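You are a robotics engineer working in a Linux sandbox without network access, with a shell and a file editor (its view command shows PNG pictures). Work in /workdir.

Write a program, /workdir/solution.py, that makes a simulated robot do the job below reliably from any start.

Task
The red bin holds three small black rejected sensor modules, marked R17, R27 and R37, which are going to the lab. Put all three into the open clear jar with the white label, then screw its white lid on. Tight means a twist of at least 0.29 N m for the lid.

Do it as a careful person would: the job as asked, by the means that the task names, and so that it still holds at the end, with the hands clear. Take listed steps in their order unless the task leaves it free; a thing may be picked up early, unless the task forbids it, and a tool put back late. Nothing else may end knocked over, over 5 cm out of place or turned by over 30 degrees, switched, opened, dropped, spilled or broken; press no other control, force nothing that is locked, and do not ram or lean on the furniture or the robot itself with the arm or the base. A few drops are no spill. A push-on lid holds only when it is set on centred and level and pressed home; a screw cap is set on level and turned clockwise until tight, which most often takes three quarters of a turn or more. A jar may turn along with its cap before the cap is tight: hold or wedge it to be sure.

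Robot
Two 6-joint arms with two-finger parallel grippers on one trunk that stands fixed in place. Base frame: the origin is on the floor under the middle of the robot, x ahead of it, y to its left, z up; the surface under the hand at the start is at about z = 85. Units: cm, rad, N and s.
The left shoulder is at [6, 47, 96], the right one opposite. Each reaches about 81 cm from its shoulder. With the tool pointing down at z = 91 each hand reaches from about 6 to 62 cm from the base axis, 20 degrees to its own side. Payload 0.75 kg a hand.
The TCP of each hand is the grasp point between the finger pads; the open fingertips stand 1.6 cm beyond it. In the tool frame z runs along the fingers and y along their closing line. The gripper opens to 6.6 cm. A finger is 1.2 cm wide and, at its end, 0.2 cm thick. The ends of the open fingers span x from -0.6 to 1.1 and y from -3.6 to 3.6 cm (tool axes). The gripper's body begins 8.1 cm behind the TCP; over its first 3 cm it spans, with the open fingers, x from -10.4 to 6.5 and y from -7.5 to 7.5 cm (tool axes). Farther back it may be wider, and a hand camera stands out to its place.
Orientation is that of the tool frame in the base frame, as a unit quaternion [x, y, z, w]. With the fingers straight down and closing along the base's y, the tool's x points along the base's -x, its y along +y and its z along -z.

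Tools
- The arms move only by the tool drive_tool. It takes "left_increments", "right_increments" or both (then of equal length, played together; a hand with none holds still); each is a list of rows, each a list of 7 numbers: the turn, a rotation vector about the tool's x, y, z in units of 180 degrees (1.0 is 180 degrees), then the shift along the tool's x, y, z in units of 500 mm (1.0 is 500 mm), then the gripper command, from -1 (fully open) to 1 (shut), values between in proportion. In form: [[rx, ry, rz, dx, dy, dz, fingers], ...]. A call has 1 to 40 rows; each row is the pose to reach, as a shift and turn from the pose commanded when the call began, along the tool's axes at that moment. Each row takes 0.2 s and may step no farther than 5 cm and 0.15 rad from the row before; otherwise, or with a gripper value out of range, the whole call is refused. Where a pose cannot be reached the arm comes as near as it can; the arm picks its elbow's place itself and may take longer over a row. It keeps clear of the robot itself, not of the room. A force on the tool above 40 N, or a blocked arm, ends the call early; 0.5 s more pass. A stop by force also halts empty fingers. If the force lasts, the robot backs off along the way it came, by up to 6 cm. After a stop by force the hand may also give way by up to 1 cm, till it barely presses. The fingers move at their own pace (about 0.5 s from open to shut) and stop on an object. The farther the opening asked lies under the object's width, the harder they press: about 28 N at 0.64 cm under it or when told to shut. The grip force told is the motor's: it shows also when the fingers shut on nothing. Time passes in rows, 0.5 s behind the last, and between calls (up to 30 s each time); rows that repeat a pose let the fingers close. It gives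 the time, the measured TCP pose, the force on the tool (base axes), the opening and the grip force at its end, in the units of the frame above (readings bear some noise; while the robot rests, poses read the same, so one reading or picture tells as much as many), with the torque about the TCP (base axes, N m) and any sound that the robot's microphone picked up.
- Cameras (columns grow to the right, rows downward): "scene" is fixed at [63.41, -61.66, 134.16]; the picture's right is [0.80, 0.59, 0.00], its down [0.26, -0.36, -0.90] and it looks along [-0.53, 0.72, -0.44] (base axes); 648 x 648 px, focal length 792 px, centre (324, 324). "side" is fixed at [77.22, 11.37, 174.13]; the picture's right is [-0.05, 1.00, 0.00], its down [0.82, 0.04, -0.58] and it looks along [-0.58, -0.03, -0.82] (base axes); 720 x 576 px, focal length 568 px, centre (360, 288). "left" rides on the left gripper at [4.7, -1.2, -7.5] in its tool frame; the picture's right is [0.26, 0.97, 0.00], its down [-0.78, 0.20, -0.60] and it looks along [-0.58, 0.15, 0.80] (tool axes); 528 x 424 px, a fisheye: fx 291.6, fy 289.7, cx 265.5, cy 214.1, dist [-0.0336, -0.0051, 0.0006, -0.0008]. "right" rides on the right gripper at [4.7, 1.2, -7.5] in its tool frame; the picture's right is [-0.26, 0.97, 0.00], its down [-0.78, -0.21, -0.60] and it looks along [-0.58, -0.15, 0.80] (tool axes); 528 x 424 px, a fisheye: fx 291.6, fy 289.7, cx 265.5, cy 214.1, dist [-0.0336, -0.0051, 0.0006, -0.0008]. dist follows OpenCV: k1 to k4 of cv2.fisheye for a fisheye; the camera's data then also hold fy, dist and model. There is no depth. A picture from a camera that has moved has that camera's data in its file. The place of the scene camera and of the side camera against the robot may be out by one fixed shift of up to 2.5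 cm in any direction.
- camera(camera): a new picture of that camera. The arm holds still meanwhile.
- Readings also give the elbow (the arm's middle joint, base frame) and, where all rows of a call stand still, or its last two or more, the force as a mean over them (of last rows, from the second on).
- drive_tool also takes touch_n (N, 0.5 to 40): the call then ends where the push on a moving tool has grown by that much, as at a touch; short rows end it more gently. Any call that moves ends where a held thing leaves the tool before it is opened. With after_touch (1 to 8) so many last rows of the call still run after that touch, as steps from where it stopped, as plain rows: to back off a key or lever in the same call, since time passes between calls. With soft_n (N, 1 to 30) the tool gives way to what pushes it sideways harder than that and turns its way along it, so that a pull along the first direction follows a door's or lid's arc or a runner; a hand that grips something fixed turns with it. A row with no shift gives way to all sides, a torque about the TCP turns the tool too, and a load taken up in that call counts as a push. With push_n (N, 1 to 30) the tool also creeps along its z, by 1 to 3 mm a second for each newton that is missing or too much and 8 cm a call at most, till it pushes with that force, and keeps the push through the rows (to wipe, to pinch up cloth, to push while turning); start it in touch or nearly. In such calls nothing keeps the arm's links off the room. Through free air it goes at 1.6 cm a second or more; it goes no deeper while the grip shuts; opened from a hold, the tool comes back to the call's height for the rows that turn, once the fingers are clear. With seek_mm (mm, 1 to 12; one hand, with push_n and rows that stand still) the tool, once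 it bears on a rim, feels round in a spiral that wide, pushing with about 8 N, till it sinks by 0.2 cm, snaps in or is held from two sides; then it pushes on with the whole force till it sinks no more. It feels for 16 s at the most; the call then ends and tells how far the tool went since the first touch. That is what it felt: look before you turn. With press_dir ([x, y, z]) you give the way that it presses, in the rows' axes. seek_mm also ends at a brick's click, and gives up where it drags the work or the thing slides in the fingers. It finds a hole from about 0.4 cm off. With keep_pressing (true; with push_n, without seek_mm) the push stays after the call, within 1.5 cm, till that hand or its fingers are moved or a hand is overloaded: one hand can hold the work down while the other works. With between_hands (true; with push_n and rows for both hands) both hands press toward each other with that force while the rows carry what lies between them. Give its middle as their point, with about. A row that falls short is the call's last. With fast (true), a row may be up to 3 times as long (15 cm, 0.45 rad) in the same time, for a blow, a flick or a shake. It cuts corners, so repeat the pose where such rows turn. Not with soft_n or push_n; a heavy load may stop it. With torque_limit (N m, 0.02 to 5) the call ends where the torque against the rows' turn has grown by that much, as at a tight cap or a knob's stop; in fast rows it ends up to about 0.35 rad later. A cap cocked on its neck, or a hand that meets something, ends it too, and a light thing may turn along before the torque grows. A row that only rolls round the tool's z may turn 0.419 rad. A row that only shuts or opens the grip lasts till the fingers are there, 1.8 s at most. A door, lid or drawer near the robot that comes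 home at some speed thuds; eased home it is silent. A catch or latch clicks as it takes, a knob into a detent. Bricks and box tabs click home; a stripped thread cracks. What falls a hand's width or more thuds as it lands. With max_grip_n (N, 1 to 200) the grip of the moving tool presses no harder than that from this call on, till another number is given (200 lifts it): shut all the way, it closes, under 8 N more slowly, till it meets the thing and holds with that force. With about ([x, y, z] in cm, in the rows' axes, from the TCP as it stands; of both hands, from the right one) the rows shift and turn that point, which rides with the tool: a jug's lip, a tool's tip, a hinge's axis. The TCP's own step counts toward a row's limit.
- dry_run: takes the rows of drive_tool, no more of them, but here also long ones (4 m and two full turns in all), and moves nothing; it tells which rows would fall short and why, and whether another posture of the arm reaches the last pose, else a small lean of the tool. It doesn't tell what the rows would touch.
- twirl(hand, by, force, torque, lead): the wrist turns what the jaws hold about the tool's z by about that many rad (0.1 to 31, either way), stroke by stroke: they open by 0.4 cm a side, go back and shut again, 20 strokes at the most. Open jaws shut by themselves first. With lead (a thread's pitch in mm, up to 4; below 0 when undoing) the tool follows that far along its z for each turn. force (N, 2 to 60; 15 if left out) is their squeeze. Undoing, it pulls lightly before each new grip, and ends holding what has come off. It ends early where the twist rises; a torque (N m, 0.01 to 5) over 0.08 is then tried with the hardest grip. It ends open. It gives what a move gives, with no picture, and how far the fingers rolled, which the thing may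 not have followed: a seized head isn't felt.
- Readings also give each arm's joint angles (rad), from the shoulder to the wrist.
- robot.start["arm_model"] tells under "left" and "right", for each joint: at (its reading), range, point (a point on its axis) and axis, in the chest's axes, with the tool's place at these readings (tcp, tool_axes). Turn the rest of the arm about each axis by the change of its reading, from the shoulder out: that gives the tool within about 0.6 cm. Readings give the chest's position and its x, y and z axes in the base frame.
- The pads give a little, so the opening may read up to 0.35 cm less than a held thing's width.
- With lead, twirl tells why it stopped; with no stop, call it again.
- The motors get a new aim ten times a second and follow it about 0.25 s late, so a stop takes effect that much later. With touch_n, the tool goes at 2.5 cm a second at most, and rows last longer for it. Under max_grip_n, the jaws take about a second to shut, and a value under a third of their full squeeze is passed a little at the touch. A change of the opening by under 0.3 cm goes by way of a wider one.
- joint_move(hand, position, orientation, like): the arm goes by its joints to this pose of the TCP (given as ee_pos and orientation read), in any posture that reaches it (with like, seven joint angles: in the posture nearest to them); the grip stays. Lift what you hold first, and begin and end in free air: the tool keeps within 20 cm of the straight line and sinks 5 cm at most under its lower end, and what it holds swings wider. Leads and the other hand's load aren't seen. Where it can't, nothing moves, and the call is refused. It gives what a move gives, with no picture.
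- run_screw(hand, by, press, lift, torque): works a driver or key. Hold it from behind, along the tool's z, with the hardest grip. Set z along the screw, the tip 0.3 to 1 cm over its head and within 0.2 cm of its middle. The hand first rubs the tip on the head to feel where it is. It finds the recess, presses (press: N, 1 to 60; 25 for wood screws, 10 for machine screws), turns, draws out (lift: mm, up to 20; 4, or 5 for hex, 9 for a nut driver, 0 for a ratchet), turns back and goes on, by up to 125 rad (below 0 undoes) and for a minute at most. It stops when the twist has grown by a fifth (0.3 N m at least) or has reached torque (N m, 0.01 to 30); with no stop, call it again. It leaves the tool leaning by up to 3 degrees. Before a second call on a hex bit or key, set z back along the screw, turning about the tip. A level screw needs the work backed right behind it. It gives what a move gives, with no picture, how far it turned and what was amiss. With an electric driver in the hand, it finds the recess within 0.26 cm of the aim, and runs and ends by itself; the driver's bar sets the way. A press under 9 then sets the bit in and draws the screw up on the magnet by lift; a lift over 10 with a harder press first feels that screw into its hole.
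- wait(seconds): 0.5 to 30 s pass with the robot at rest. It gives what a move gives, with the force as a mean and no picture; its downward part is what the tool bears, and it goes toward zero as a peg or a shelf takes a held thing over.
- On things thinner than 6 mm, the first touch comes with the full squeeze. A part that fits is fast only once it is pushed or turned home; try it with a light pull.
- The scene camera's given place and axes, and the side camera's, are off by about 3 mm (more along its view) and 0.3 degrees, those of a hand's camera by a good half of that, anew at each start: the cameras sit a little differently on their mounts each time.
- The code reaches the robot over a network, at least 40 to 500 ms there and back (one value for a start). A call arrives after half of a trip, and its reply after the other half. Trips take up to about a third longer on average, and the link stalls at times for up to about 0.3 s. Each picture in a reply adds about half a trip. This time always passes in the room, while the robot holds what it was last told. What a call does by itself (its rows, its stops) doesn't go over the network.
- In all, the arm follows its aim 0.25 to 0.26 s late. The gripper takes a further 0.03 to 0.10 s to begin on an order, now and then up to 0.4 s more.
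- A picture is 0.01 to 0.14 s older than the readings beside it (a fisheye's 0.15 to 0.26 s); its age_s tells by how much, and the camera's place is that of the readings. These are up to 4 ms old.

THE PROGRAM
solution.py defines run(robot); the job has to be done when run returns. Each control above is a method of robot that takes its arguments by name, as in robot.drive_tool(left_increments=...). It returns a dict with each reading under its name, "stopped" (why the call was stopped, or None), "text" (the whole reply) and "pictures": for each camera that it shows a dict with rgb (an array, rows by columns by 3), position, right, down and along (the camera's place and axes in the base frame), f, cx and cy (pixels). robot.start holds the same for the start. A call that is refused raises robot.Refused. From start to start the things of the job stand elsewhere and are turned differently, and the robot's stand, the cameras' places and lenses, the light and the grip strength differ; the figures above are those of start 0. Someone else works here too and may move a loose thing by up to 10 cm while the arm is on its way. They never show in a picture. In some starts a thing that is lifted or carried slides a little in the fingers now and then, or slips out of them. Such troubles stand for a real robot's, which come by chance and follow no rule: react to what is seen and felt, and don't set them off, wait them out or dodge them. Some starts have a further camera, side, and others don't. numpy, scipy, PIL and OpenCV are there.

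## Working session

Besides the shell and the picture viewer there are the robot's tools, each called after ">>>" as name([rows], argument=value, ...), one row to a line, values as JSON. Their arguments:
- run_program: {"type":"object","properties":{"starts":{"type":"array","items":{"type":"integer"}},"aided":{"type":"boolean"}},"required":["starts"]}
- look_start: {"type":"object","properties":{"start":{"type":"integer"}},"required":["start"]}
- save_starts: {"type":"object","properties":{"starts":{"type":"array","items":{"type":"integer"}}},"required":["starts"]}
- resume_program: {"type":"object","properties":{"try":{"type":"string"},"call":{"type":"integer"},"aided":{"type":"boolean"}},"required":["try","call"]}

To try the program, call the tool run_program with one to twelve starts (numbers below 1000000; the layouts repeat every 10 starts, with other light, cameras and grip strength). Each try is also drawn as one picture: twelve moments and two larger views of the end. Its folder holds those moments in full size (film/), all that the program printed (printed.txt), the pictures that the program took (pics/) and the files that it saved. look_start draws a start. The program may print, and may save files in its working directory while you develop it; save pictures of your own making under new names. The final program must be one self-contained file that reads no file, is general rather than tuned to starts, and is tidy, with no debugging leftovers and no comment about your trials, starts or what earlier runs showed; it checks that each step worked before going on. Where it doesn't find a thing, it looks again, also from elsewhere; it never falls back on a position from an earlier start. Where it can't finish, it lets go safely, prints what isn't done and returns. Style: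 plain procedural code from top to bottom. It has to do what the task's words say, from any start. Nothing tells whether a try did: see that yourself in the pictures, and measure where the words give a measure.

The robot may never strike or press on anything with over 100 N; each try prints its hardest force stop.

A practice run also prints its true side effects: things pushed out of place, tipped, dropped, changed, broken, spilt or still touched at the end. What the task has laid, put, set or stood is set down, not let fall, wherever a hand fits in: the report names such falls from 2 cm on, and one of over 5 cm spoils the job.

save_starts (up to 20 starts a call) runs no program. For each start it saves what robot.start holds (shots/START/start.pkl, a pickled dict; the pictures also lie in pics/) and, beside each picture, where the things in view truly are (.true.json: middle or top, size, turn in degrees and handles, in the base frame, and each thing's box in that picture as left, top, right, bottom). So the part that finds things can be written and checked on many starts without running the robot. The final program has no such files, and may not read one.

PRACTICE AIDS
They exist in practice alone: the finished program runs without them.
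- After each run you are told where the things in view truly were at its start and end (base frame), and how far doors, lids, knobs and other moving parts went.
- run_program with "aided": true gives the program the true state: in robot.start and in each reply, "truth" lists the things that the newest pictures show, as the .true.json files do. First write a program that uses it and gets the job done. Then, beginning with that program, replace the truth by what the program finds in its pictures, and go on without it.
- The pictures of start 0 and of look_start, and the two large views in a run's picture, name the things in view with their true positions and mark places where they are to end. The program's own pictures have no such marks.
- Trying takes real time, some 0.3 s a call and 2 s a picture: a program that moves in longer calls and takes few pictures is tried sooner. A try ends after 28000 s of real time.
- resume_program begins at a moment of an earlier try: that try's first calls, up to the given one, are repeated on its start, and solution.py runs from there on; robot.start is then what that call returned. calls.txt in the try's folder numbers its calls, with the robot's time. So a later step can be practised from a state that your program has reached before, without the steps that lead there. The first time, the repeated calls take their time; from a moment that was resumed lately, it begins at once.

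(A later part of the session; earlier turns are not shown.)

>>> run_program(starts=[30,31,42,33,34,45,36,37,38,29], aided=true)

```text
start 30: the program ran to its end; ended at 696 s after 260 calls; force stops 0; side effects: none; picture: runs/030_start30/film.png
truly, at the start (base frame, cm): rejected sensor module middle [41.1, 7.6, 85.7], turned -90.0 degrees; nozzle tip jar middle [43.5, -12.0, 89.4], turned -2.0 degrees; rejected sensor module middle [41.2, 3.6, 85.7], turned -90.0 degrees; rejected sensor module middle [41.3, -0.4, 85.7], turned -90.0 degrees; red reject bin middle [41.2, 3.0, 87.5], turned -90.0 degrees; lid middle [35.0, -29.0, 85.7], turned -90.0 degrees; hex key middle [53.2, -21.0, 85.2], turned -70.0 degrees; foam swab middle [59.5, -17.3, 85.4], turned -75.0 degrees; green module tray middle [56.0, -36.0, 85.4], turned -90.0 degrees; sensor module middle [60.0, -30.6, 85.7], turned -90.0 degrees; sensor module middle [60.0, -34.2, 85.7], turned -90.0 degrees; top drawer middle [39.4, 9.6, 70.6], slid to 0.0 (shut 0.0, open 38.0); sensor module middle [60.0, -37.8, 85.7], turned -90.0 degrees
truly, at the end (base frame, cm): rejected sensor module middle [31.8, -14.6, 86.7], turned -161.0 degrees; nozzle tip jar middle [32.4, -16.1, 89.4], turned -2.0 degrees; rejected sensor module middle [42.6, -29.2, 85.7], turned 59.0 degrees; rejected sensor module middle [32.3, -16.6, 85.8], turned -44.0 degrees; lid middle [35.0, -29.0, 85.7], turned -90.0 degrees; sensor module middle [52.0, -48.1, 85.7], turned -90.0 degrees; hex key middle [53.2, -21.0, 85.2], turned -70.0 degrees; sensor module middle [52.0, -51.7, 85.7], turned -90.0 degrees; green module tray middle [56.0, -36.0, 85.4], turned -90.0 degrees; red reject bin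 middle [41.2, 3.0, 87.5], turned -90.0 degrees; sensor module middle [56.0, -48.1, 85.7], turned -90.0 degrees
truly, parts that move: top drawer slides from 0 (shut) to 380 (open) mm: 0 at the start, 0 to 0 on the way, 0 at the end; red main switch turns from 0 (shut) to 90 (open) degrees: 90 at the start, 90 to 90 on the way, 90 at the end
A module slipped from the fingers.
Not done: putting the modules into the jar and screwing its lid on (only 2 of the 3 modules went in).

start 31: the program ran to its end; ended at 975 s after 438 calls; force stops 0; side effects: none; picture: runs/030_start31/film.png
truly, at the start (base frame, cm): rejected sensor module middle [50.5, 7.6, 85.7], turned -90.0 degrees; nozzle tip jar middle [43.8, -17.2, 89.4], turned -114.0 degrees; rejected sensor module middle [50.6, 3.6, 85.7], turned -90.0 degrees; rejected sensor module middle [50.7, -0.4, 85.7], turned -90.0 degrees; lid middle [45.0, -29.0, 85.7], turned -90.0 degrees; red reject bin middle [50.6, 3.0, 87.5], turned -90.0 degrees; hex key middle [62.6, -21.0, 85.2], turned -70.0 degrees; green module tray middle [65.4, -36.0, 85.4], turned -90.0 degrees; sensor module middle [61.4, -48.1, 85.7], turned -90.0 degrees
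truly, at the end (base frame, cm): rejected sensor module middle [43.7, -17.0, 85.8], turned -162.0 degrees; nozzle tip jar middle [43.5, -16.2, 89.4], turned -124.0 degrees; rejected sensor module middle [42.5, -14.8, 86.7], turned 48.0 degrees; rejected sensor module middle [43.3, -16.6, 86.7], turned -64.0 degrees; lid middle [43.5, -16.2, 93.4], turned -3.0 degrees
truly, parts that move: top drawer slides from 0 (shut) to 380 (open) mm: 0 at the start, 0 to 0 on the way, 0 at the end
A module slipped from the fingers.
The lid slipped from the fingers.
Done: the 3 modules are in the jar, and its lid was tightened to 0.52 N m.

start 42: the program ran to its end; ended at 826 s after 367 calls; force stops 0; side effects: none; picture: runs/030_start42/film.png
truly, at the start (base frame, cm): rejected sensor module middle [42.9, 13.9, 85.7], turned -90.0 degrees; nozzle tip jar middle [36.8, -18.1, 89.4], turned 32.0 degrees; rejected sensor module middle [43.0, 9.9, 85.7], turned -90.0 degrees; rejected sensor module middle [43.1, 5.9, 85.7], turned -90.0 degrees; lid middle [40.0, -29.0, 85.7], turned -90.0 degrees; hex key middle [55.0, -14.7, 85.2], turned -70.0 degrees; green module tray middle [57.8, -29.7, 85.4], turned -90.0 degrees; red reject bin middle [43.0, 9.3, 87.5], turned -90.0 degrees; sensor module middle [61.8, -24.3, 85.7], turned -90.0 degrees; foam swab middle [61.3, -11.0, 85.4], turned -75.0 degrees; sensor module middle [61.8, -27.9, 85.7], turned -90.0 degrees; sensor module middle [53.8, -41.8, 85.7], turned -90.0 degrees
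truly, at the end (base frame, cm): rejected sensor module middle [36.1, -14.4, 85.8], turned -115.0 degrees; nozzle tip jar middle [36.3, -14.9, 89.4], turned 32.0 degrees; rejected sensor module middle [35.7, -16.0, 86.2], turned -115.0 degrees; rejected sensor module middle [37.4, -14.4, 86.8], turned -161.0 degrees; lid middle [36.3, -14.9, 93.4], turned 8.0 degrees; red reject bin middle [43.0, 9.4, 87.5], turned -90.0 degrees; sensor module middle [53.8, -41.8, 85.7], turned -90.0 degrees; sensor module middle [57.8, -41.8, 85.7], turned -90.0 degrees; green module tray middle [57.8, -29.7, 85.4], turned -90.0 degrees; hex key middle [55.0, -14.7, 85.2], turned -70.0 degrees
truly, parts that move: top drawer slides from 0 (shut) to 380 (open) mm: 0 at the start, 0 to 0 on the way, 0 at the end; middle drawer slides from 0 (shut) to 380 (open) mm: 0 at the start, 0 to 0 on the way, 0 at the end
Done: the 3 modules are in the jar, and its lid was tightened to 0.50 N m.

start 33: the program ran to its end; ended at 494 s after 193 calls; force stops 0; side effects: none; picture: runs/030_start33/film.png
truly, at the start (base frame, cm): rejected sensor module middle [47.9, 15.3, 85.7], turned -90.0 degrees; nozzle tip jar middle [40.2, -7.2, 89.4], turned 39.0 degrees; rejected sensor module middle [48.0, 11.3, 85.7], turned -90.0 degrees; rejected sensor module middle [48.1, 7.3, 85.7], turned -90.0 degrees; red reject bin middle [48.0, 10.7, 87.5], turned -90.0 degrees; lid middle [45.0, -24.0, 85.7], turned -90.0 degrees; hex key middle [60.0, -13.3, 85.2], turned -70.0 degrees
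truly, at the end (base frame, cm): rejected sensor module middle [37.5, -8.9, 85.8], turned 176.0 degrees; nozzle tip jar middle [38.0, -8.3, 89.4], turned 39.0 degrees; rejected sensor module middle [36.6, 0.3, 85.4], turned -5.0 degrees; rejected sensor module middle [39.1, -8.0, 86.1], turned -119.0 degrees; lid middle [45.0, -24.0, 85.7], turned -90.0 degrees; red reject bin middle [48.1, 10.6, 87.5], turned -90.0 degrees; sensor module middle [58.8, -40.4, 85.7], turned -90.0 degrees; sensor module middle [58.8, -44.0, 85.7], turned -90.0 degrees
truly, parts that move: top drawer slides from 0 (shut) to 380 (open) mm: 0 at the start, 0 to 0 on the way, 0 at the end
A module slipped from the fingers.
Not done: putting the modules into the jar and screwing its lid on (only 2 of the 3 modules went in).

start 34: the program ran to its end; ended at 1971 s after 739 calls; force stops 0; side effects: none; picture: runs/030_start34/film.png
truly, at the start (base frame, cm): rejected sensor module middle [47.9, 16.5, 85.7], turned -90.0 degrees; nozzle tip jar middle [47.5, -14.4, 89.4], turned 76.0 degrees; rejected sensor module middle [48.0, 12.5, 85.7], turned -90.0 degrees; rejected sensor module middle [48.1, 8.5, 85.7], turned -90.0 degrees; red reject bin middle [48.0, 11.9, 87.5], turned -90.0 degrees; lid middle [45.0, -24.0, 85.7], turned -90.0 degrees; hex key middle [60.0, -12.1, 85.2], turned -70.0 degrees
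truly, at the end (base frame, cm): rejected sensor module middle [44.5, -12.5, 85.8], turned 138.0 degrees; nozzle tip jar middle [43.6, -11.6, 89.4], turned 77.0 degrees; rejected sensor module middle [43.1, -11.7, 86.4], turned -140.0 degrees; rejected sensor module middle [43.0, -10.8, 87.0], turned -152.0 degrees; lid middle [49.1, -35.2, 85.7], turned 121.0 degrees; red reject bin middle [48.0, 11.9, 87.5], turned -90.0 degrees; sensor module middle [58.8, -39.2, 85.7], turned -90.0 degrees; sensor module middle [58.8, -42.8, 85.7], turned -90.0 degrees; sensor module middle [58.8, -46.4, 85.7], turned -90.0 degrees
truly, parts that move: top drawer slides from 0 (shut) to 380 (open) mm: 0 at the start, 0 to 0 on the way, 0 at the end
The lid slipped from the fingers.
Not done: screwing the lid on (the lid could not be set on the jar).

start 45: the program ran to its end; ended at 1918 s after 832 calls; force stops 0; side effects: none; picture: runs/030_start45/film.png
truly, at the start (base frame, cm): rejected sensor module middle [42.9, 10.9, 85.7], turned -90.0 degrees; nozzle tip jar middle [45.7, -14.4, 89.4], turned 28.0 degrees; rejected sensor module middle [43.0, 6.9, 85.7], turned -90.0 degrees; rejected sensor module middle [43.1, 2.9, 85.7], turned -90.0 degrees; red reject bin middle [43.0, 6.3, 87.5], turned -90.0 degrees; lid middle [40.0, -24.0, 85.7], turned -90.0 degrees; hex key middle [55.0, -17.7, 85.2], turned -70.0 degrees
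truly, at the end (base frame, cm): rejected sensor module middle [35.6, -8.5, 85.8], turned 155.0 degrees; nozzle tip jar middle [35.1, -8.6, 89.4], turned 38.0 degrees; rejected sensor module middle [34.0, -7.7, 86.1], turned -144.0 degrees; rejected sensor module middle [34.5, -10.0, 86.1], turned 36.0 degrees; lid middle [35.2, -23.0, 85.7], turned -110.0 degrees; red reject bin middle [43.1, 6.2, 87.5], turned -90.0 degrees; green module tray middle [57.8, -32.7, 85.4], turned -90.0 degrees; hex key middle [55.0, -17.7, 85.2], turned -70.0 degrees
truly, parts that move: top drawer slides from 0 (shut) to 380 (open) mm: 0 at the start, 0 to 0 on the way, 0 at the end; red main switch turns from 0 (shut) to 90 (open) degrees: 90 at the start, 90 to 90 on the way, 90 at the end; middle drawer slides from 0 (shut) to 380 (open) mm: 0 at the start, 0 to 0 on the way, 0 at the end
The jar slipped from the fingers.
A module slipped from the fingers.
The lid slipped from the fingers.
Not done: screwing the lid on (the lid could not be set on the jar).

start 36: the program ran to its end; ended at 420 s after 171 calls; force stops 0; side effects: none; picture: runs/030_start36/film.png
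truly, at the start (base frame, cm): rejected sensor module middle [42.9, 22.3, 85.7], turned -90.0 degrees; nozzle tip jar middle [34.6, -5.5, 89.4], turned 17.0 degrees; rejected sensor module middle [43.0, 18.3, 85.7], turned -90.0 degrees; rejected sensor module middle [43.1, 14.3, 85.7], turned -90.0 degrees; red reject bin middle [43.0, 17.7, 87.5], turned -90.0 degrees; lid middle [40.0, -19.0, 85.7], turned -90.0 degrees; hex key middle [55.0, -6.3, 85.2], turned -70.0 degrees; green module tray middle [57.8, -21.3, 85.4], turned -90.0 degrees; top drawer middle [44.4, 19.6, 70.6], slid to 0.0 (shut 0.0, open 38.0)
truly, at the end (base frame, cm): rejected sensor module middle [36.5, 19.4, 85.7], turned 29.0 degrees; nozzle tip jar middle [34.6, -5.5, 89.4], turned 17.0 degrees; rejected sensor module middle [34.2, -4.6, 85.8], turned -146.0 degrees; rejected sensor module middle [35.3, -6.2, 86.5], turned -16.0 degrees; lid middle [40.0, -19.0, 85.7], turned -90.0 degrees; red reject bin middle [43.0, 17.7, 87.5], turned -90.0 degrees; sensor module middle [53.8, -37.0, 85.7], turned -90.0 degrees; sensor module middle [53.8, -33.4, 85.7], turned -90.0 degrees; sensor module middle [53.8, -40.6, 85.7], turned -90.0 degrees; sensor module middle [53.8, -44.2, 85.7], turned -90.0 degrees; sensor module middle [57.8, -37.0, 85.7], turned -90.0 degrees; sensor module middle [57.8, -33.4, 85.7], turned -90.0 degrees; sensor module middle [57.8, -40.6, 85.7], turned -90.0 degrees; black module tray middle [57.8, -38.8, 85.4], turned -90.0 degrees; sensor module middle [57.8, -44.2, 85.7], turned -90.0 degrees; red main switch middle [56.6, -56.2, 90.5], turned to 90.0 degrees (shut 0.0, open 90.0)
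truly, parts that move: top drawer slides from 0 (shut) to 380 (open) mm: 0 at the start, 0 to 0 on the way, 0 at the end; red main switch turns from 0 (shut) to 90 (open) degrees: 90 at the start, 90 to 90 on the way, 90 at the end
A module slipped from the fingers.
Not done: putting the modules into the jar and screwing its lid on (only 2 of the 3 modules went in).

start 37: the program ran to its end; ended at 910 s after 415 calls; force stops 0; side effects: none; picture: runs/030_start37/film.png
truly, at the start (base frame, cm): rejected sensor module middle [42.9, 21.4, 85.7], turned -90.0 degrees; nozzle tip jar middle [32.9, -9.1, 89.4], turned 1.0 degrees; rejected sensor module middle [43.0, 17.4, 85.7], turned -90.0 degrees; rejected sensor module middle [43.1, 13.4, 85.7], turned -90.0 degrees; lid middle [40.0, -19.0, 85.7], turned -90.0 degrees; red reject bin middle [43.0, 16.8, 87.5], turned -90.0 degrees; hex key middle [55.0, -7.2, 85.2], turned -70.0 degrees; green module tray middle [57.8, -22.2, 85.4], turned -90.0 degrees; sensor module middle [61.8, -16.8, 85.7], turned -90.0 degrees; foam swab middle [61.3, -3.5, 85.4], turned -75.0 degrees; sensor module middle [53.8, -34.3, 85.7], turned -90.0 degrees; sensor module middle [61.8, -20.4, 85.7], turned -90.0 degrees
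truly, at the end (base frame, cm): rejected sensor module middle [31.7, -8.6, 86.1], turned 17.0 degrees; nozzle tip jar middle [32.8, -9.4, 89.4], turned 1.0 degrees; rejected sensor module middle [33.8, -9.5, 85.8], turned -14.0 degrees; rejected sensor module middle [33.5, -10.7, 87.6], turned 146.0 degrees; lid middle [32.8, -9.4, 93.4], turned 7.0 degrees; red reject bin middle [43.1, 16.7, 87.5], turned -90.0 degrees; sensor module middle [53.8, -34.3, 85.7], turned -90.0 degrees; sensor module middle [53.8, -37.9, 85.7], turned -90.0 degrees; sensor module middle [53.8, -41.5, 85.7], turned -90.0 degrees; sensor module middle [53.8, -45.1, 85.7], turned -90.0 degrees; sensor module middle [57.8, -34.3, 85.7], turned -90.0 degrees; sensor module middle [57.8, -37.9, 85.7], turned -90.0 degrees; black module tray middle [57.8, -39.7, 85.4], turned -90.0 degrees; sensor module middle [57.8, -41.5, 85.7], turned -90.0 degrees; sensor module middle [57.8, -45.1, 85.7], turned -90.0 degrees; green module tray middle [57.8, -22.2, 85.4], turned -90.0 degrees
truly, parts that move: red main switch turns from 0 (shut) to 90 (open) degrees: 90 at the start, 90 to 90 on the way, 90 at the end; top drawer slides from 0 (shut) to 380 (open) mm: 0 at the start, 0 to 0 on the way, 0 at the end
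A module slipped from the fingers.
The lid slipped from the fingers.
Done: the 3 modules are in the jar, and its lid was tightened to 0.47 N m.

start 38: the program ran to its end; ended at 725 s after 337 calls; force stops 0; side effects: none; picture: runs/030_start38/film.png
truly, at the start (base frame, cm): rejected sensor module middle [47.9, 18.2, 85.7], turned -90.0 degrees; nozzle tip jar middle [37.7, -12.8, 89.4], turned 136.0 degrees; rejected sensor module middle [48.0, 14.2, 85.7], turned -90.0 degrees; rejected sensor module middle [48.1, 10.2, 85.7], turned -90.0 degrees; lid middle [45.0, -24.0, 85.7], turned -90.0 degrees; red reject bin middle [48.0, 13.6, 87.5], turned -90.0 degrees; hex key middle [60.0, -10.4, 85.2], turned -70.0 degrees; green module tray middle [62.8, -25.4, 85.4], turned -90.0 degrees; sensor module middle [58.8, -37.5, 85.7], turned -90.0 degrees
truly, at the end (base frame, cm): rejected sensor module middle [37.1, -13.8, 85.8], turned -131.0 degrees; nozzle tip jar middle [37.9, -12.8, 89.4], turned 136.0 degrees; rejected sensor module middle [37.9, -11.8, 86.6], turned -131.0 degrees; rejected sensor module middle [39.0, -13.8, 86.7], turned 94.0 degrees; lid middle [37.9, -12.8, 93.4], turned 5.0 degrees; red reject bin middle [48.1, 13.5, 87.5], turned -90.0 degrees; sensor module middle [58.8, -37.5, 85.7], turned -90.0 degrees; sensor module middle [58.8, -41.1, 85.7], turned -90.0 degrees
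truly, parts that move: top drawer slides from 0 (shut) to 380 (open) mm: 0 at the start, 0 to 0 on the way, 0 at the end; middle drawer slides from 0 (shut) to 380 (open) mm: 0 at the start, 0 to 0 on the way, 0 at the end
A module slipped from the fingers.
Done: the 3 modules are in the jar, and its lid was tightened to 0.52 N m.

start 29: the program ran to its end; ended at 458 s after 197 calls; force stops 0; side effects: none; picture: runs/030_start29/film.png
truly, at the start (base frame, cm): rejected sensor module middle [45.5, 17.6, 85.7], turned -90.0 degrees; nozzle tip jar middle [34.4, -3.6, 89.4], turned -59.0 degrees; rejected sensor module middle [45.6, 13.6, 85.7], turned -90.0 degrees; rejected sensor module middle [45.7, 9.6, 85.7], turned -90.0 degrees; lid middle [40.0, -19.0, 85.7], turned -90.0 degrees; red reject bin middle [45.6, 13.0, 87.5], turned -90.0 degrees; hex key middle [57.6, -11.0, 85.2], turned -70.0 degrees
truly, at the end (base frame, cm): rejected sensor module middle [32.7, -4.3, 85.8], turned -146.0 degrees; nozzle tip jar middle [33.5, -4.9, 89.4], turned -60.0 degrees; rejected sensor module middle [37.3, -1.8, 85.4], turned -38.0 degrees; rejected sensor module middle [34.2, -4.3, 86.7], turned -55.0 degrees; lid middle [40.0, -19.0, 85.7], turned -90.0 degrees; red reject bin middle [45.6, 13.0, 87.5], turned -90.0 degrees; sensor module middle [56.4, -38.1, 85.7], turned -90.0 degrees; sensor module middle [56.4, -41.7, 85.7], turned -90.0 degrees; sensor module middle [56.4, -45.3, 85.7], turned -90.0 degrees; sensor module middle [56.4, -48.9, 85.7], turned -90.0 degrees; red main switch middle [56.6, -56.2, 90.5], turned to 90.0 degrees (shut 0.0, open 90.0)
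truly, parts that move: left test button slides from 0 (shut) to 4 (open) mm: -0 at the start, -0 to -0 on the way, -0 at the end; top drawer slides from 0 (shut) to 380 (open) mm: 0 at the start, 0 to 0 on the way, 0 at the end; red main switch turns from 0 (shut) to 90 (open) degrees: 90 at the start, 90 to 90 on the way, 90 at the end; middle drawer slides from 0 (shut) to 380 (open) mm: 0 at the start, 0 to 0 on the way, 0 at the end
A module slipped from the fingers.
Not done: putting the modules into the jar and screwing its lid on (only 2 of the 3 modules went in).
```

```bash
cd /workdir; for s in 30 33 36 29 37; do echo == $s; sed -n '/INJECT drop/,$p' runs/030_start$s/trace.txt | grep -E "INJECT|TRUTH (mod|lid)|stray|find_modules.* 30 |view" | awk '/stray_modules *$/{f=1} f||/INJECT/' | sed 's/  */ /g' | cut -c1-140 | head -24; done; for s in 34 45; do echo == $s; grep -E "INJECT|TRUTH lid|Slipped" runs/030_start$s/trace.txt | head -12; done
```

```text
== 30
 288.4 !INJECT drop mid [ 37.39 -11.21 98.34]
 606.0 stray_modules
 616.5 view 41 left
 624.0 view 42 left
 630.8 view 43 left
 638.6 view 44 left
 638.6 find_modules <> [37.04 -6.41 85. ] 30 = [] 
 638.6 find_modules <> [37.04 -6.41 85. ] 30 = [] 
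 638.6 find_modules <> [37.04 -6.41 85. ] 30 = [] 
 638.6 find_modules <> [37.04 -6.41 85. ] 30 = [] 
 661.4 view 45 right
 669.8 view 46 right
 678.1 view 47 right
 684.6 view 48 right
 684.6 find_modules <> [37.04 -6.41 85. ] 30 = [<[ 42.87 -29.04 85. ] 63.43>] 
 684.6 find_modules <> [37.04 -6.41 85. ] 30 = [] 
 684.6 find_modules <> [37.04 -6.41 85. ] 30 = [] 
 684.6 find_modules <> [37.04 -6.41 85. ] 30 = [<[ 60.12 -30.52 85. ] 0.00>] 
 684.6 stray_modules = []
== 33
 319.1 !INJECT drop beside jar [37.89 -4.03 98.45]
 402.9 stray_modules
 413.3 view 32 left
 420.9 view 33 left
 427.9 view 34 left
 435.4 view 35 left
 435.4 find_modules <> [43.12 0.93 85. ] 30 = [] 
 435.4 find_modules <> [43.12 0.93 85. ] 30 = [] 
 435.4 find_modules <> [43.12 0.93 85. ] 30 = [<[36.44 0.35 85. ] 86.99>] 
 435.4 find_modules <> [43.12 0.93 85. ] 30 = [] 
 458.5 view 36 right
 466.9 view 37 right
 475.1 view 38 right
 481.4 view 39 right
 481.4 find_modules <> [43.12 0.93 85. ] 30 = [] 
 481.4 find_modules <> [43.12 0.93 85. ] 30 = [<[ 29.16 -18.03 85. ] 90.00> <[ 28.8 -26.32 85. ] 90.00>] 
 481.4 find_modules <> [43.12 0.93 85. ] 30 = [] 
 481.4 find_modules <> [43.12 0.93 85. ] 30 = [<[ 66.34 -26.71 85. ] 0.00>] 
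 481.4 stray_modules = []
== 36
 183.4 !INJECT drop wall [38.1 22.81 98.1 ]
 331.0 stray_modules
 339.6 view 29 left
 347.1 view 30 left
 354.0 view 31 left
 361.6 view 32 left
 361.6 find_modules <> [38.3 6.54 85. ] 30 = [] 
 361.6 find_modules <> [38.3 6.54 85. ] 30 = [<[35.84 19.84 85. ] 128.37>] 
 361.6 find_modules <> [38.3 6.54 85. ] 30 = [] 
 361.6 find_modules <> [38.3 6.54 85. ] 30 = [] 
 384.9 view 33 right
 393.3 view 34 right
 401.7 view 35 right
 408.0 view 36 right
 408.0 find_modules <> [38.3 6.54 85. ] 30 = [] 
 408.0 find_modules <> [38.3 6.54 85. ] 30 = [<[ 24.2 -21.21 85. ] 90.00>] 
 408.0 find_modules <> [38.3 6.54 85. ] 30 = [] 
 408.0 find_modules <> [38.3 6.54 85. ] 30 = [] 
 408.0 stray_modules = []
== 29
 295.6 !INJECT drop mid [39.35 -0.34 98.44]
 372.5 stray_modules
 382.1 view 32 left
 389.2 view 33 left
 395.5 view 34 left
 402.6 view 35 left
 402.6 find_modules <> [39.31 4.3 85. ] 30 = [] 
 402.6 find_modules <> [39.31 4.3 85. ] 30 = [] 
 402.6 find_modules <> [39.31 4.3 85. ] 30 = [<[36.95 -1.58 85. ] 53.13> <[ 53.97 -18.25 85. ] 39.56>] 
 402.6 find_modules <> [39.31 4.3 85. ] 30 = [] 
 425.8 view 36 right
 433.6 view 37 right
 441.4 view 38 right
 447.2 view 39 right
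 447.2 find_modules <> [39.31 4.3 85. ] 30 = [] 
 447.2 find_modules <> [39.31 4.3 85. ] 30 = [<[ 24.35 -20.87 85. ] 90.00>] 
 447.2 find_modules <> [39.31 4.3 85. ] 30 = [] 
 447.2 find_modules <> [39.31 4.3 85. ] 30 = [] 
 447.2 stray_modules = []
== 37
 362.1 !INJECT drop mid [37.74 -0.94 97.98]
 376.8 stray_modules
 386.6 view 35 left
 393.5 view 36 left
 399.8 view 37 left
 407.0 view 38 left
 407.0 find_modules <> [37.83 3.42 85. ] 30 = [] 
 407.0 find_modules <> [37.83 3.42 85. ] 30 = [] 
 407.0 find_modules <> [37.83 3.42 85. ] 30 = [<[40.84 -9.36 85. ] 117.65>] 
 407.0 find_modules <> [37.83 3.42 85. ] 30 = [<[41.05 -9.97 85. ] 117.90>] 
 407.0 stray_modules = [<[41.05 -9.97 85. ] 117.90>]
 439.6 view 39 right
 443.5 view 40 right
 465.4 TRUTH mod [32.9, -9.2, 97.1] 144.0 0
 465.4 view 41 right
 468.4 TRUTH mod [32.7, -9.1, 95.3] 145.0 0
 468.4 view 42 right
 472.0 TRUTH mod [32.9, -9.0, 93.4] 145.0 0
 472.0 view 43 right
 479.3 TRUTH mod [31.9, -8.3, 86.1] -141.0 90
 479.3 TRUTH mod [33.8, -10.5, 87.6] 142.0 90
 479.3 view 44 right
 505.1 view 45 left
 530.0 view 46 right
== 34
  29.4    TRUTH lid [45.0, -24.0, 85.7] -90.0 0
 124.3  !INJECT layout 4
 286.2   !INJECT bin shift
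 528.2   !INJECT drop lid look [ 44.33 -14.81  97.91]
 575.6     TRUTH lid [48.2, -35.6, 85.7] 109.0 180
 690.5    TRUTH lid [45.0, -14.4, 96.5] 110.0 180
 760.4    TRUTH lid [45.3, -14.5, 96.7] 110.0 179
 848.5     TRUTH lid [48.3, -35.7, 85.7] 109.0 180
 965.6    TRUTH lid [45.2, -14.3, 96.2] 115.0 179
1032.5    TRUTH lid [45.2, -14.5, 96.5] 115.0 179
1119.9     TRUTH lid [48.7, -35.4, 85.7] 114.0 180
1243.4    TRUTH lid [45.3, -14.5, 96.6] 117.0 180
== 45
  27.3    TRUTH lid [40.0, -24.0, 85.7] -90.0 0
 110.3  !INJECT layout 5
 219.8     ! send Slipped the right hand lost its hold
 219.8     ! move Slipped the right hand lost its hold
 352.7   !INJECT drop rim [37.18 -8.14 98.09]
 634.0   !INJECT drop lid aside [34.21 -8.68 96.61]
 686.2     TRUTH lid [34.9, -23.2, 85.7] -109.0 180
 786.1    TRUTH lid [36.1, -11.4, 96.6] -111.0 180
 927.9     TRUTH lid [34.8, -23.3, 85.7] -112.0 180
1033.1    TRUTH lid [36.2, -11.3, 96.2] -114.0 179
1063.0    TRUTH lid [36.3, -11.8, 96.4] -114.0 178
1170.1     TRUTH lid [34.8, -23.2, 85.7] -112.0 180
```

```bash
cd /workdir && wc -l src/*.py && cat dev/mk && cat src/a_base.py src/b_cam.py
```

```text
  172 src/a_base.py
  191 src/b_cam.py
  195 src/c_find.py
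  270 src/d_move.py
  508 src/e_job.py
 1336 total
#!/bin/bash
cd /workdir
if [ "$1" = final ]; then cat src/[a-z]_*.py > solution.py; else
(cat src/[a-z]_*.py; echo "BLOCKS='$(grep -ho '^def [a-z_]*' src/[e-z]_*.py | cut -c5- | grep -v -x -e run -e twist -e drop_pose -e jar_seen -e plan_module_grasp| tr '\n' ' ')'.split()"; cat dev/dbg.py; [ -n "$1" ] && cat dev/$1.py) > solution.py; fi
python -m pyflakes solution.py 2>/dev/null | head; python -c "import ast;ast.parse(open('solution.py').read())"
"""Put the three rejected modules from the red bin into the clear jar and screw its lid on.

Lengths are in cm and places in the base frame. Angles handed to aim() are in degrees, all others in rad.
"""
from itertools import product
from types import SimpleNamespace

import cv2
import numpy as np
from scipy.optimize import minimize
from scipy.spatial import ConvexHull
from scipy.spatial.transform import Rotation

TABLE = 85.0
UP = np.array([0.0, 0.0, 1.0])

# Sizes of the things.
JAR_RADIUS, JAR_HEIGHT, MOUTH_RADIUS = 2.8, 8.8, 2.1
LID_RADIUS, LID_HEIGHT = 2.6, 1.5
MODULES, MODULE_HEIGHT = 3, 0.9
ROUND = np.array([[np.cos(angle), np.sin(angle), 0] for angle in np.arange(12) * np.pi / 6])
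BIN_CORNERS = np.array([[x, y * side, z] for side in (-1, 1) for x, y, z in [
    (9.25, 4.2, 5.0), (-5.0, 4.2, 5.0), (-9.25, 3.9, 2.4), (-8.2, 3.9, 0.0), (9.2, 3.9, 0.0)]])
BIN_OUTSIDE, BIN_INSIDE, BIN_FLOOR = np.array([9.25, 4.2]), np.array([8.75, 3.7]), 0.3

# Circles to find things by: the white ring round the jar's neck, and the lid's top on the table and on the jar.
RING = SimpleNamespace(radius=2.5, tube=0.15, height=7.25)
LYING_LID = SimpleNamespace(radius=LID_RADIUS, tube=0.0, height=LID_HEIGHT)
SCREWED_LID = SimpleNamespace(radius=LID_RADIUS, tube=0.0, height=JAR_HEIGHT + 0.4)

# The part of the table that is searched.
AREA = (18, -46), (68, 38)

# Twists in N m: what counts as tight, and what is aimed for.
TIGHT, SNUG = 0.29, 0.45

# The arms. A soft joint trails its command by LAG, plus or minus a friction that grows with the reach.
JOINTS = [0, 1, 3, 4, 5, 6]
LAG = np.radians([0, -1.3, -0.36, 0, 0, 0])
FRICTION, FRICTION_PER_CM = np.radians([[0.13, 0.49, 0.37, 0.13, 0.18, 0.2], [0, 0.011, 0, 0, 0, 0]])
OPEN = 6.6
PAD = np.array([0.3, 0.0, 1.15])
CAMERA = np.array([4.7, 0.0, -7.5])
CLEAR = TABLE + JAR_HEIGHT + 2.7

# Distances from shoulder to wrist: up to which an arm works with ease, and the most that is asked of it.
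EASY, FAR = 56.0, 59.8

# Outermost points of a hand in the tool frame: fingertips, knuckles, rail and the two cameras.
HAND = np.array([[x, y * side, z] for side in (-1, 1) for x, y, z in [
    (-0.2, 3.5, 1.6), (0.8, 3.5, 1.6), (-2.3, 6.2, -4.2), (2.7, 6.2, -4.2), (-2.3, 7.5, -8.1), (2.3, 7.5, -8.1),
    (6.5, 2.3, -7.0), (6.5, 2.3, -9.5), (-11, 2.1, -9.5), (-11, 2.1, -13.5)]])

# How far an arm may be from its readings: joint offsets, shift, and turn and shift of its camera.
ARM_ERROR = np.r_[np.radians([1, 1, 1.5, 3, 3, 3]), [0.3] * 3, np.radians([0.2] * 3), [0.12] * 3]
HAND_VIEW_ERROR = np.r_[np.radians([0.15] * 3), [0.1] * 3]
FIXED_VIEW_ERROR = np.r_[np.radians([0.3] * 3), [2.0] * 3]

world = SimpleNamespace()


class GiveUp(Exception):
    """A step cannot be done."""


class Slipped(Exception):
    """What a hand held has left its fingers."""


# ---------------------------------------------------------------- kinematics

def turn(vector):
    return Rotation.from_rotvec(vector).as_matrix()


def turn_of(matrix):
    return Rotation.from_matrix(matrix).as_rotvec()


def aim(yaw, tilt=0.0, sideways=0.0):
    """Tool axes with the fingers down, then leaned by tilt toward the bearing yaw and sideways to its left."""
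    return turn(UP * np.radians(yaw)) @ turn(np.radians([sideways, -tilt, 0])) @ np.diag([-1.0, 1.0, -1.0])


def make_arm(start, name):
    model = start["arm_model"][name]
    chest = np.array(start["chest position"])
    axes = np.array(model["axis"])[JOINTS]
    return SimpleNamespace(
        name=name, axes=axes / np.linalg.norm(axes, axis=1, keepdims=True),
        points=np.array(model["point"])[JOINTS] + chest, at=np.array(model["at"])[JOINTS],
        limits=np.array(model["range"])[JOINTS], tcp=np.array(model["tcp"]) + chest,
        tool=turn(turn_of(np.array(model["tool_axes"]).T)),
        error=np.zeros(len(ARM_ERROR)), slack=LAG.copy(), grip=-1.0, parked=False, taken_at=None)


def forward(arm, q):
    """The tool's place, axes and Jacobian at these joint angles, by the arm's model."""
    R, t, axes, points = np.eye(3), np.zeros(3), [], []
    for axis, point, Q in zip(arm.axes, arm.points, turn(arm.axes * (q - arm.at)[:, None])):
        axes.append(R @ axis)
        points.append(R @ point + t)
        t = t + R @ (point - Q @ point)
        R = R @ Q
    p = R @ arm.tcp + t
    return p, R @ arm.tool, np.vstack([np.cross(axes, p - np.array(points)).T, np.array(axes).T])


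def true_forward(arm, q):
    """The same for joint readings, with the arm's measured errors."""
    p, R, J = forward(arm, q + arm.error[:6])
    return p + arm.error[6:9], R, J


def inverse(arm, p, R, q):
    """Joint readings near q that bring the tool to a pose, and how far they fall short of it."""
    weight = np.array([1, 1, 1, 20, 20, 20.0])
    for _ in range(40):
        p0, R0, J = true_forward(arm, q)
        miss, J = np.r_[p - p0, turn_of(R @ R0.T)] * weight, J * weight[:, None]
        if np.abs(miss).max() < 5e-3:
            break
        step = np.linalg.solve(J.T @ J + 0.3 * np.eye(6), J.T @ miss)
        q = np.clip(q + step * min(1, 0.3 / np.abs(step).max()), arm.limits[:, 0] + 0.03, arm.limits[:, 1] - 0.03)
    return q, np.abs(miss).max()


def joints(arm):
    return np.array(world.reading[arm.name + "_joint angles"])[JOINTS]


def pose(arm):
    return true_forward(arm, joints(arm))[:2]


def width(arm):
    return world.reading[arm.name + "_gripper_width"]


def stretch(arm, p, R):
    """How far the wrist is from the shoulder with the tool at this pose."""
    return np.linalg.norm(p - R[:, 2] * np.linalg.norm(arm.tcp - arm.points[4]) - arm.points[1])


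def heading(arm, p):
    """The bearing of a place from the arm's shoulder, in degrees."""
    return np.degrees(np.arctan2(p[1] - arm.points[0, 1], p[0] - arm.points[0, 0]))


def yaw_of(R):
    return np.degrees(np.arctan2(-R[0, 1], R[1, 1]))


def wrapped(degrees):
    return (degrees + 180) % 360 - 180


def level(bearing):
    return np.array([np.cos(np.radians(bearing)), np.sin(np.radians(bearing)), 0.0])


def apart(a, b):
    """The level distance between places."""
    return np.linalg.norm((a - b)[..., :2], axis=-1)


def finger_corners(opening, side):
    """Corners of one finger in the tool frame."""
    sections = [(1.6, -0.2, 0.8, 0.2), (-4.2, -2.3, 2.7, 2.8), (-8.1, -2.3, 2.7, 3.0)]
    return np.array([[x, side * (opening / 2 + y), z]
                     for z, x0, x1, thick in sections for x in (x0, x1) for y in (0, thick)])


# ---------------------------------------------------------------- cameras

def make_view(picture, arm=None):
    """A picture with its camera's model; a hand's camera is placed by that arm's joints."""
    view = SimpleNamespace(
        rgb=np.ascontiguousarray(picture["rgb"]), arm=arm, error=np.zeros(6),
        given_p=np.array(picture["position"], float),
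        given_R=turn(turn_of(np.stack([picture["right"], picture["down"], picture["along"]], 1))),
        focal=np.array([picture["f"], picture.get("fy", picture["f"])]),
        centre=np.array([picture["cx"], picture["cy"]]),
        lens=np.r_[picture["dist"][::-1], 1] if picture.get("model") == "fisheye" else None)
    view.q = joints(arm) if arm else None
    place_view(view)
    view.clear = cv2.erode(np.ones(view.rgb.shape[:2], np.uint8), np.ones((7, 7), np.uint8), borderValue=0)
    if arm:
        p, R = pose(arm)
        for side in (-1, 1):
            view.clear[covered(view, p + finger_corners(width(arm), side) @ R.T)] = 0
        view.clear[pixel_rays(view) @ view.R[:, 2] < 0.54] = 0
        view.clear = cv2.erode(view.clear, np.ones((9, 9), np.uint8))
    return view


def place_view(view):
    """Set where the camera truly was; returns how its turn and shift depend on the arm's errors."""
    p, R, slope = view.given_p, view.given_R, None
    if view.arm:
        p0, R0, _ = forward(view.arm, view.q)
        p1, R1, J = true_forward(view.arm, view.q)
        p = p1 + R1 @ (R0.T @ (p - p0) + view.arm.error[12:])
        R = R1 @ turn(view.arm.error[9:12]) @ R0.T @ R
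        none = np.zeros((3, 3))
        slope = np.block([[J[3:], none, R1, none], [J[:3] + np.cross(J[3:].T, p - p1).T, np.eye(3), none, R1]])
    view.p, view.R = p + view.error[3:], turn(view.error[:3]) @ R
    return slope


def project(view, points):
    local = (np.asarray(points, float) - view.p) @ view.R
    if view.lens is None:
        return local[..., :2] / np.maximum(local[..., 2:], 1e-3) * view.focal + view.centre
    off = np.hypot(local[..., 0], local[..., 1]) + 1e-9
    angle = np.minimum(np.arctan2(off, local[..., 2]), 1.5)
    return local[..., :2] * (angle * np.polyval(view.lens, angle ** 2) / off)[..., None] * view.focal + view.centre


def rays(view, pixels):
    flat = (np.asarray(pixels, float) - view.centre) / view.focal
    off = np.linalg.norm(flat, axis=-1, keepdims=True) + 1e-9
    angle = np.arctan(off)
    if view.lens is not None:
        for _ in range(6):
            angle = off / np.polyval(view.lens, angle ** 2)
    return np.concatenate([flat * np.sin(angle) / off, np.cos(angle)], -1) @ view.R.T


def pixel_rays(view):
    return rays(view, np.indices(view.rgb.shape[:2])[::-1].transpose(1, 2, 0))


def covered(view, corners):
    """Which pixels a convex body covers."""
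    planes = ConvexHull(corners).equations
    slope = pixel_rays(view)[::2, ::2] @ planes[:, :3].T
    reach = -(planes[:, :3] @ view.p + planes[:, 3]) / np.where(slope == 0, 1e-9, slope)
    hit = np.where(slope < 0, reach, 0).max(-1) < np.where(slope > 0, reach, np.inf).min(-1)
    return cv2.resize(hit.astype(np.uint8), view.rgb.shape[1::-1], interpolation=cv2.INTER_NEAREST) > 0


def sample(image, pixels, smooth=cv2.INTER_LINEAR):
    pixels = pixels.astype(np.float32)
    return cv2.remap(image, pixels[..., 0], pixels[..., 1], smooth)


def plane_grid(low, high, z, per_cm):
    """Points of a level plane, x down the rows and y along the columns."""
    x, y = (np.arange(low[i], high[i], 1 / per_cm) for i in (0, 1))
    return np.stack(np.broadcast_arrays(x[:, None], y[None, :], z), -1)


def sharpness(view, points):
    """Pixels that a level cm takes up at these points, the worse way round."""
    way = points - view.p
    return view.focal[0] * np.abs(way[..., 2]) / (way ** 2).sum(-1)


# ---------------------------------------------------------------- calibration

def match_marks(views, search):
    """Find marks on the table again in the other views: their places and the (view, mark, pixel) sightings."""
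    per_cm, half = 6, 9
    span = int(search * per_cm)
    grid = plane_grid((16, -62), (88, 52), TABLE, per_cm)
    maps, usable = [], []
    for view in views:
        pixels = project(view, grid)
        grey = np.log(np.maximum(sample(view.rgb[..., 1].astype(np.float32), pixels, cv2.INTER_CUBIC), 0) + 20)
        maps.append(cv2.GaussianBlur(grey, (0, 0), 1) - cv2.GaussianBlur(grey, (0, 0), 5))
        seen = sample(view.clear, pixels, cv2.INTER_NEAREST) * (sharpness(view, grid) > 2)
        usable.append(cv2.erode(seen, np.ones((17, 17), np.uint8)))
    marks, sightings = [], []
    for i, view in enumerate(views):
        inner = np.pad(usable[i][half + span:-half - span, half + span:-half - span], half + span)
        corners = cv2.goodFeaturesToTrack(maps[i], 70, 0.003, 12, mask=inner, blockSize=7)
        for col, row in [] if corners is None else corners[:, 0].astype(int):
            patch = maps[i][row - half:row + half + 1, col - half:col + half + 1]
            found = []
            for j, other in enumerate(views):
                if j == i or not usable[j][row, col]:
                    continue
                window = maps[j][row - half - span:row + half + span + 1, col - half - span:col + half + span + 1]
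                peak = lone_peak(cv2.matchTemplate(window, patch, cv2.TM_CCOEFF_NORMED))
                if peak is not None and usable[j][row + int(peak[0]) - span, col + int(peak[1]) - span]:
                    found.append((j, len(marks), *project(other, grid[row, col] + np.r_[(peak - span) / per_cm, 0])))
            if found:
                sightings += [(i, len(marks), *project(view, grid[row, col]))] + found
                marks.append(grid[row, col])
    return np.array(marks), np.array(sightings)


def lone_peak(score):
    """Row and column of the one clear peak of a correlation, or None."""
    _, best, _, (col, row) = cv2.minMaxLoc(score)
    if best < 0.8 or min(row, col) == 0 or max(row, col) == len(score) - 1:
        return None
    before, after = score[[row - 1, row], [col, col - 1]], score[[row + 1, row], [col, col + 1]]
    score[max(0, row - 4):row + 5, max(0, col - 4):col + 5] = 0
    if score.max() > best - 0.1:
        return None
    return np.array([row, col]) + 0.5 * (before - after) / (before + after - 2 * best - 1e-9)


def adjust(views, marks, sightings):
    """Bundle adjustment of the arms' errors, the views and the marks.

    Returns how many good sightings each view has, and the marks that surely lie on the table.
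    """
    arms, count, size = [world.left, world.right], len(views), len(ARM_ERROR)
    which, mark = sightings[:, 0].astype(int), sightings[:, 1].astype(int)
    local = np.zeros((len(sightings), 3))
    for i, view in enumerate(views):
        local[which == i] = rays(view, sightings[which == i, 2:]) @ view.R
    focal = np.array([view.focal[0] for view in views])[which, None]
    spread = np.concatenate([ARM_ERROR] * 2 + [HAND_VIEW_ERROR if view.arm else FIXED_VIEW_ERROR for view in views])
    for round_ in range(24):
        chain = np.c_[np.zeros((6 * count, 2 * size)), np.eye(6 * count)]
        for i, view in enumerate(views):
            slope = place_view(view)
            if view.arm:
                first = size * (view.arm is world.right)
                chain[6 * i:6 * i + 6, first:first + size] = slope
        way = marks[mark] - np.array([view.p for view in views])[which]
        distance = np.linalg.norm(way, axis=1, keepdims=True)
        way /= distance
        seen = np.einsum("nij,nj->ni", np.array([view.R for view in views])[which], local)
        miss = (way - seen) * focal
        by_mark = (np.eye(3) - way[:, :, None] * way[:, None, :]) * (focal / distance)[..., None]
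        by_view = np.concatenate([np.cross(np.eye(3), seen[:, None, :] * focal[..., None]), -by_mark], 2)
        weight = 2 / (1 + (miss ** 2).sum(1) / max(0.7, 8 * 0.7 ** round_) ** 2)
        rows = np.concatenate([by_view, by_mark, miss[..., None]], 2)
        normal = np.zeros((len(marks), count, 10, 10))
        normal[mark, which] = weight[:, None, None] * rows.transpose(0, 2, 1) @ rows
        views_part, marks_part = normal.sum(0), normal.sum(1)
        both = normal[:, :, :6, 6:9].reshape(len(marks), 6 * count, 3)

        # Marks lie on the table or above it, never under it.
        height = marks[:, 2] - TABLE
        band = max(0.08, 0.7 * 0.8 ** round_) * np.where(height > 0, 1, 3)
        hold = 1 / band.min() ** 2 / (1 + (height / band) ** 2) ** 2 + 0.05
        marks_part[:, 8, 8] += hold
        marks_part[:, 8, 9] += hold * height

        solve_marks = np.linalg.inv(marks_part[:, 6:9, 6:9] + 1e-3 * np.eye(3))
        reduced = both @ solve_marks
        matrix = -np.tensordot(reduced, both, ([0, 2], [0, 2]))
        for i in range(count):
            matrix[6 * i:6 * i + 6, 6 * i:6 * i + 6] += views_part[i, :6, :6]
        gradient = views_part[:, :6, 9].ravel() - np.einsum("nik,nk->i", reduced, marks_part[:, 6:9, 9])
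        errors = np.concatenate([item.error for item in arms + views])
        step = -np.linalg.solve(chain.T @ matrix @ chain + np.diag(spread ** -2),
                                chain.T @ gradient + errors / spread ** 2)
        marks -= np.einsum("nij,nj->ni", solve_marks, marks_part[:, 6:9, 9] + both.transpose(0, 2, 1) @ (chain @ step))
        for item in arms + views:
            item.error, step = item.error + step[:len(item.error)], step[len(item.error):]
    for view in views:
        place_view(view)
    good = np.linalg.norm(miss, axis=1) < 1.5
    on_table = (np.bincount(mark[good], minlength=len(marks)) >= 3) & (np.abs(marks[:, 2] - TABLE) < 0.2)
    return np.bincount(which[good], minlength=count), marks[on_table]
```

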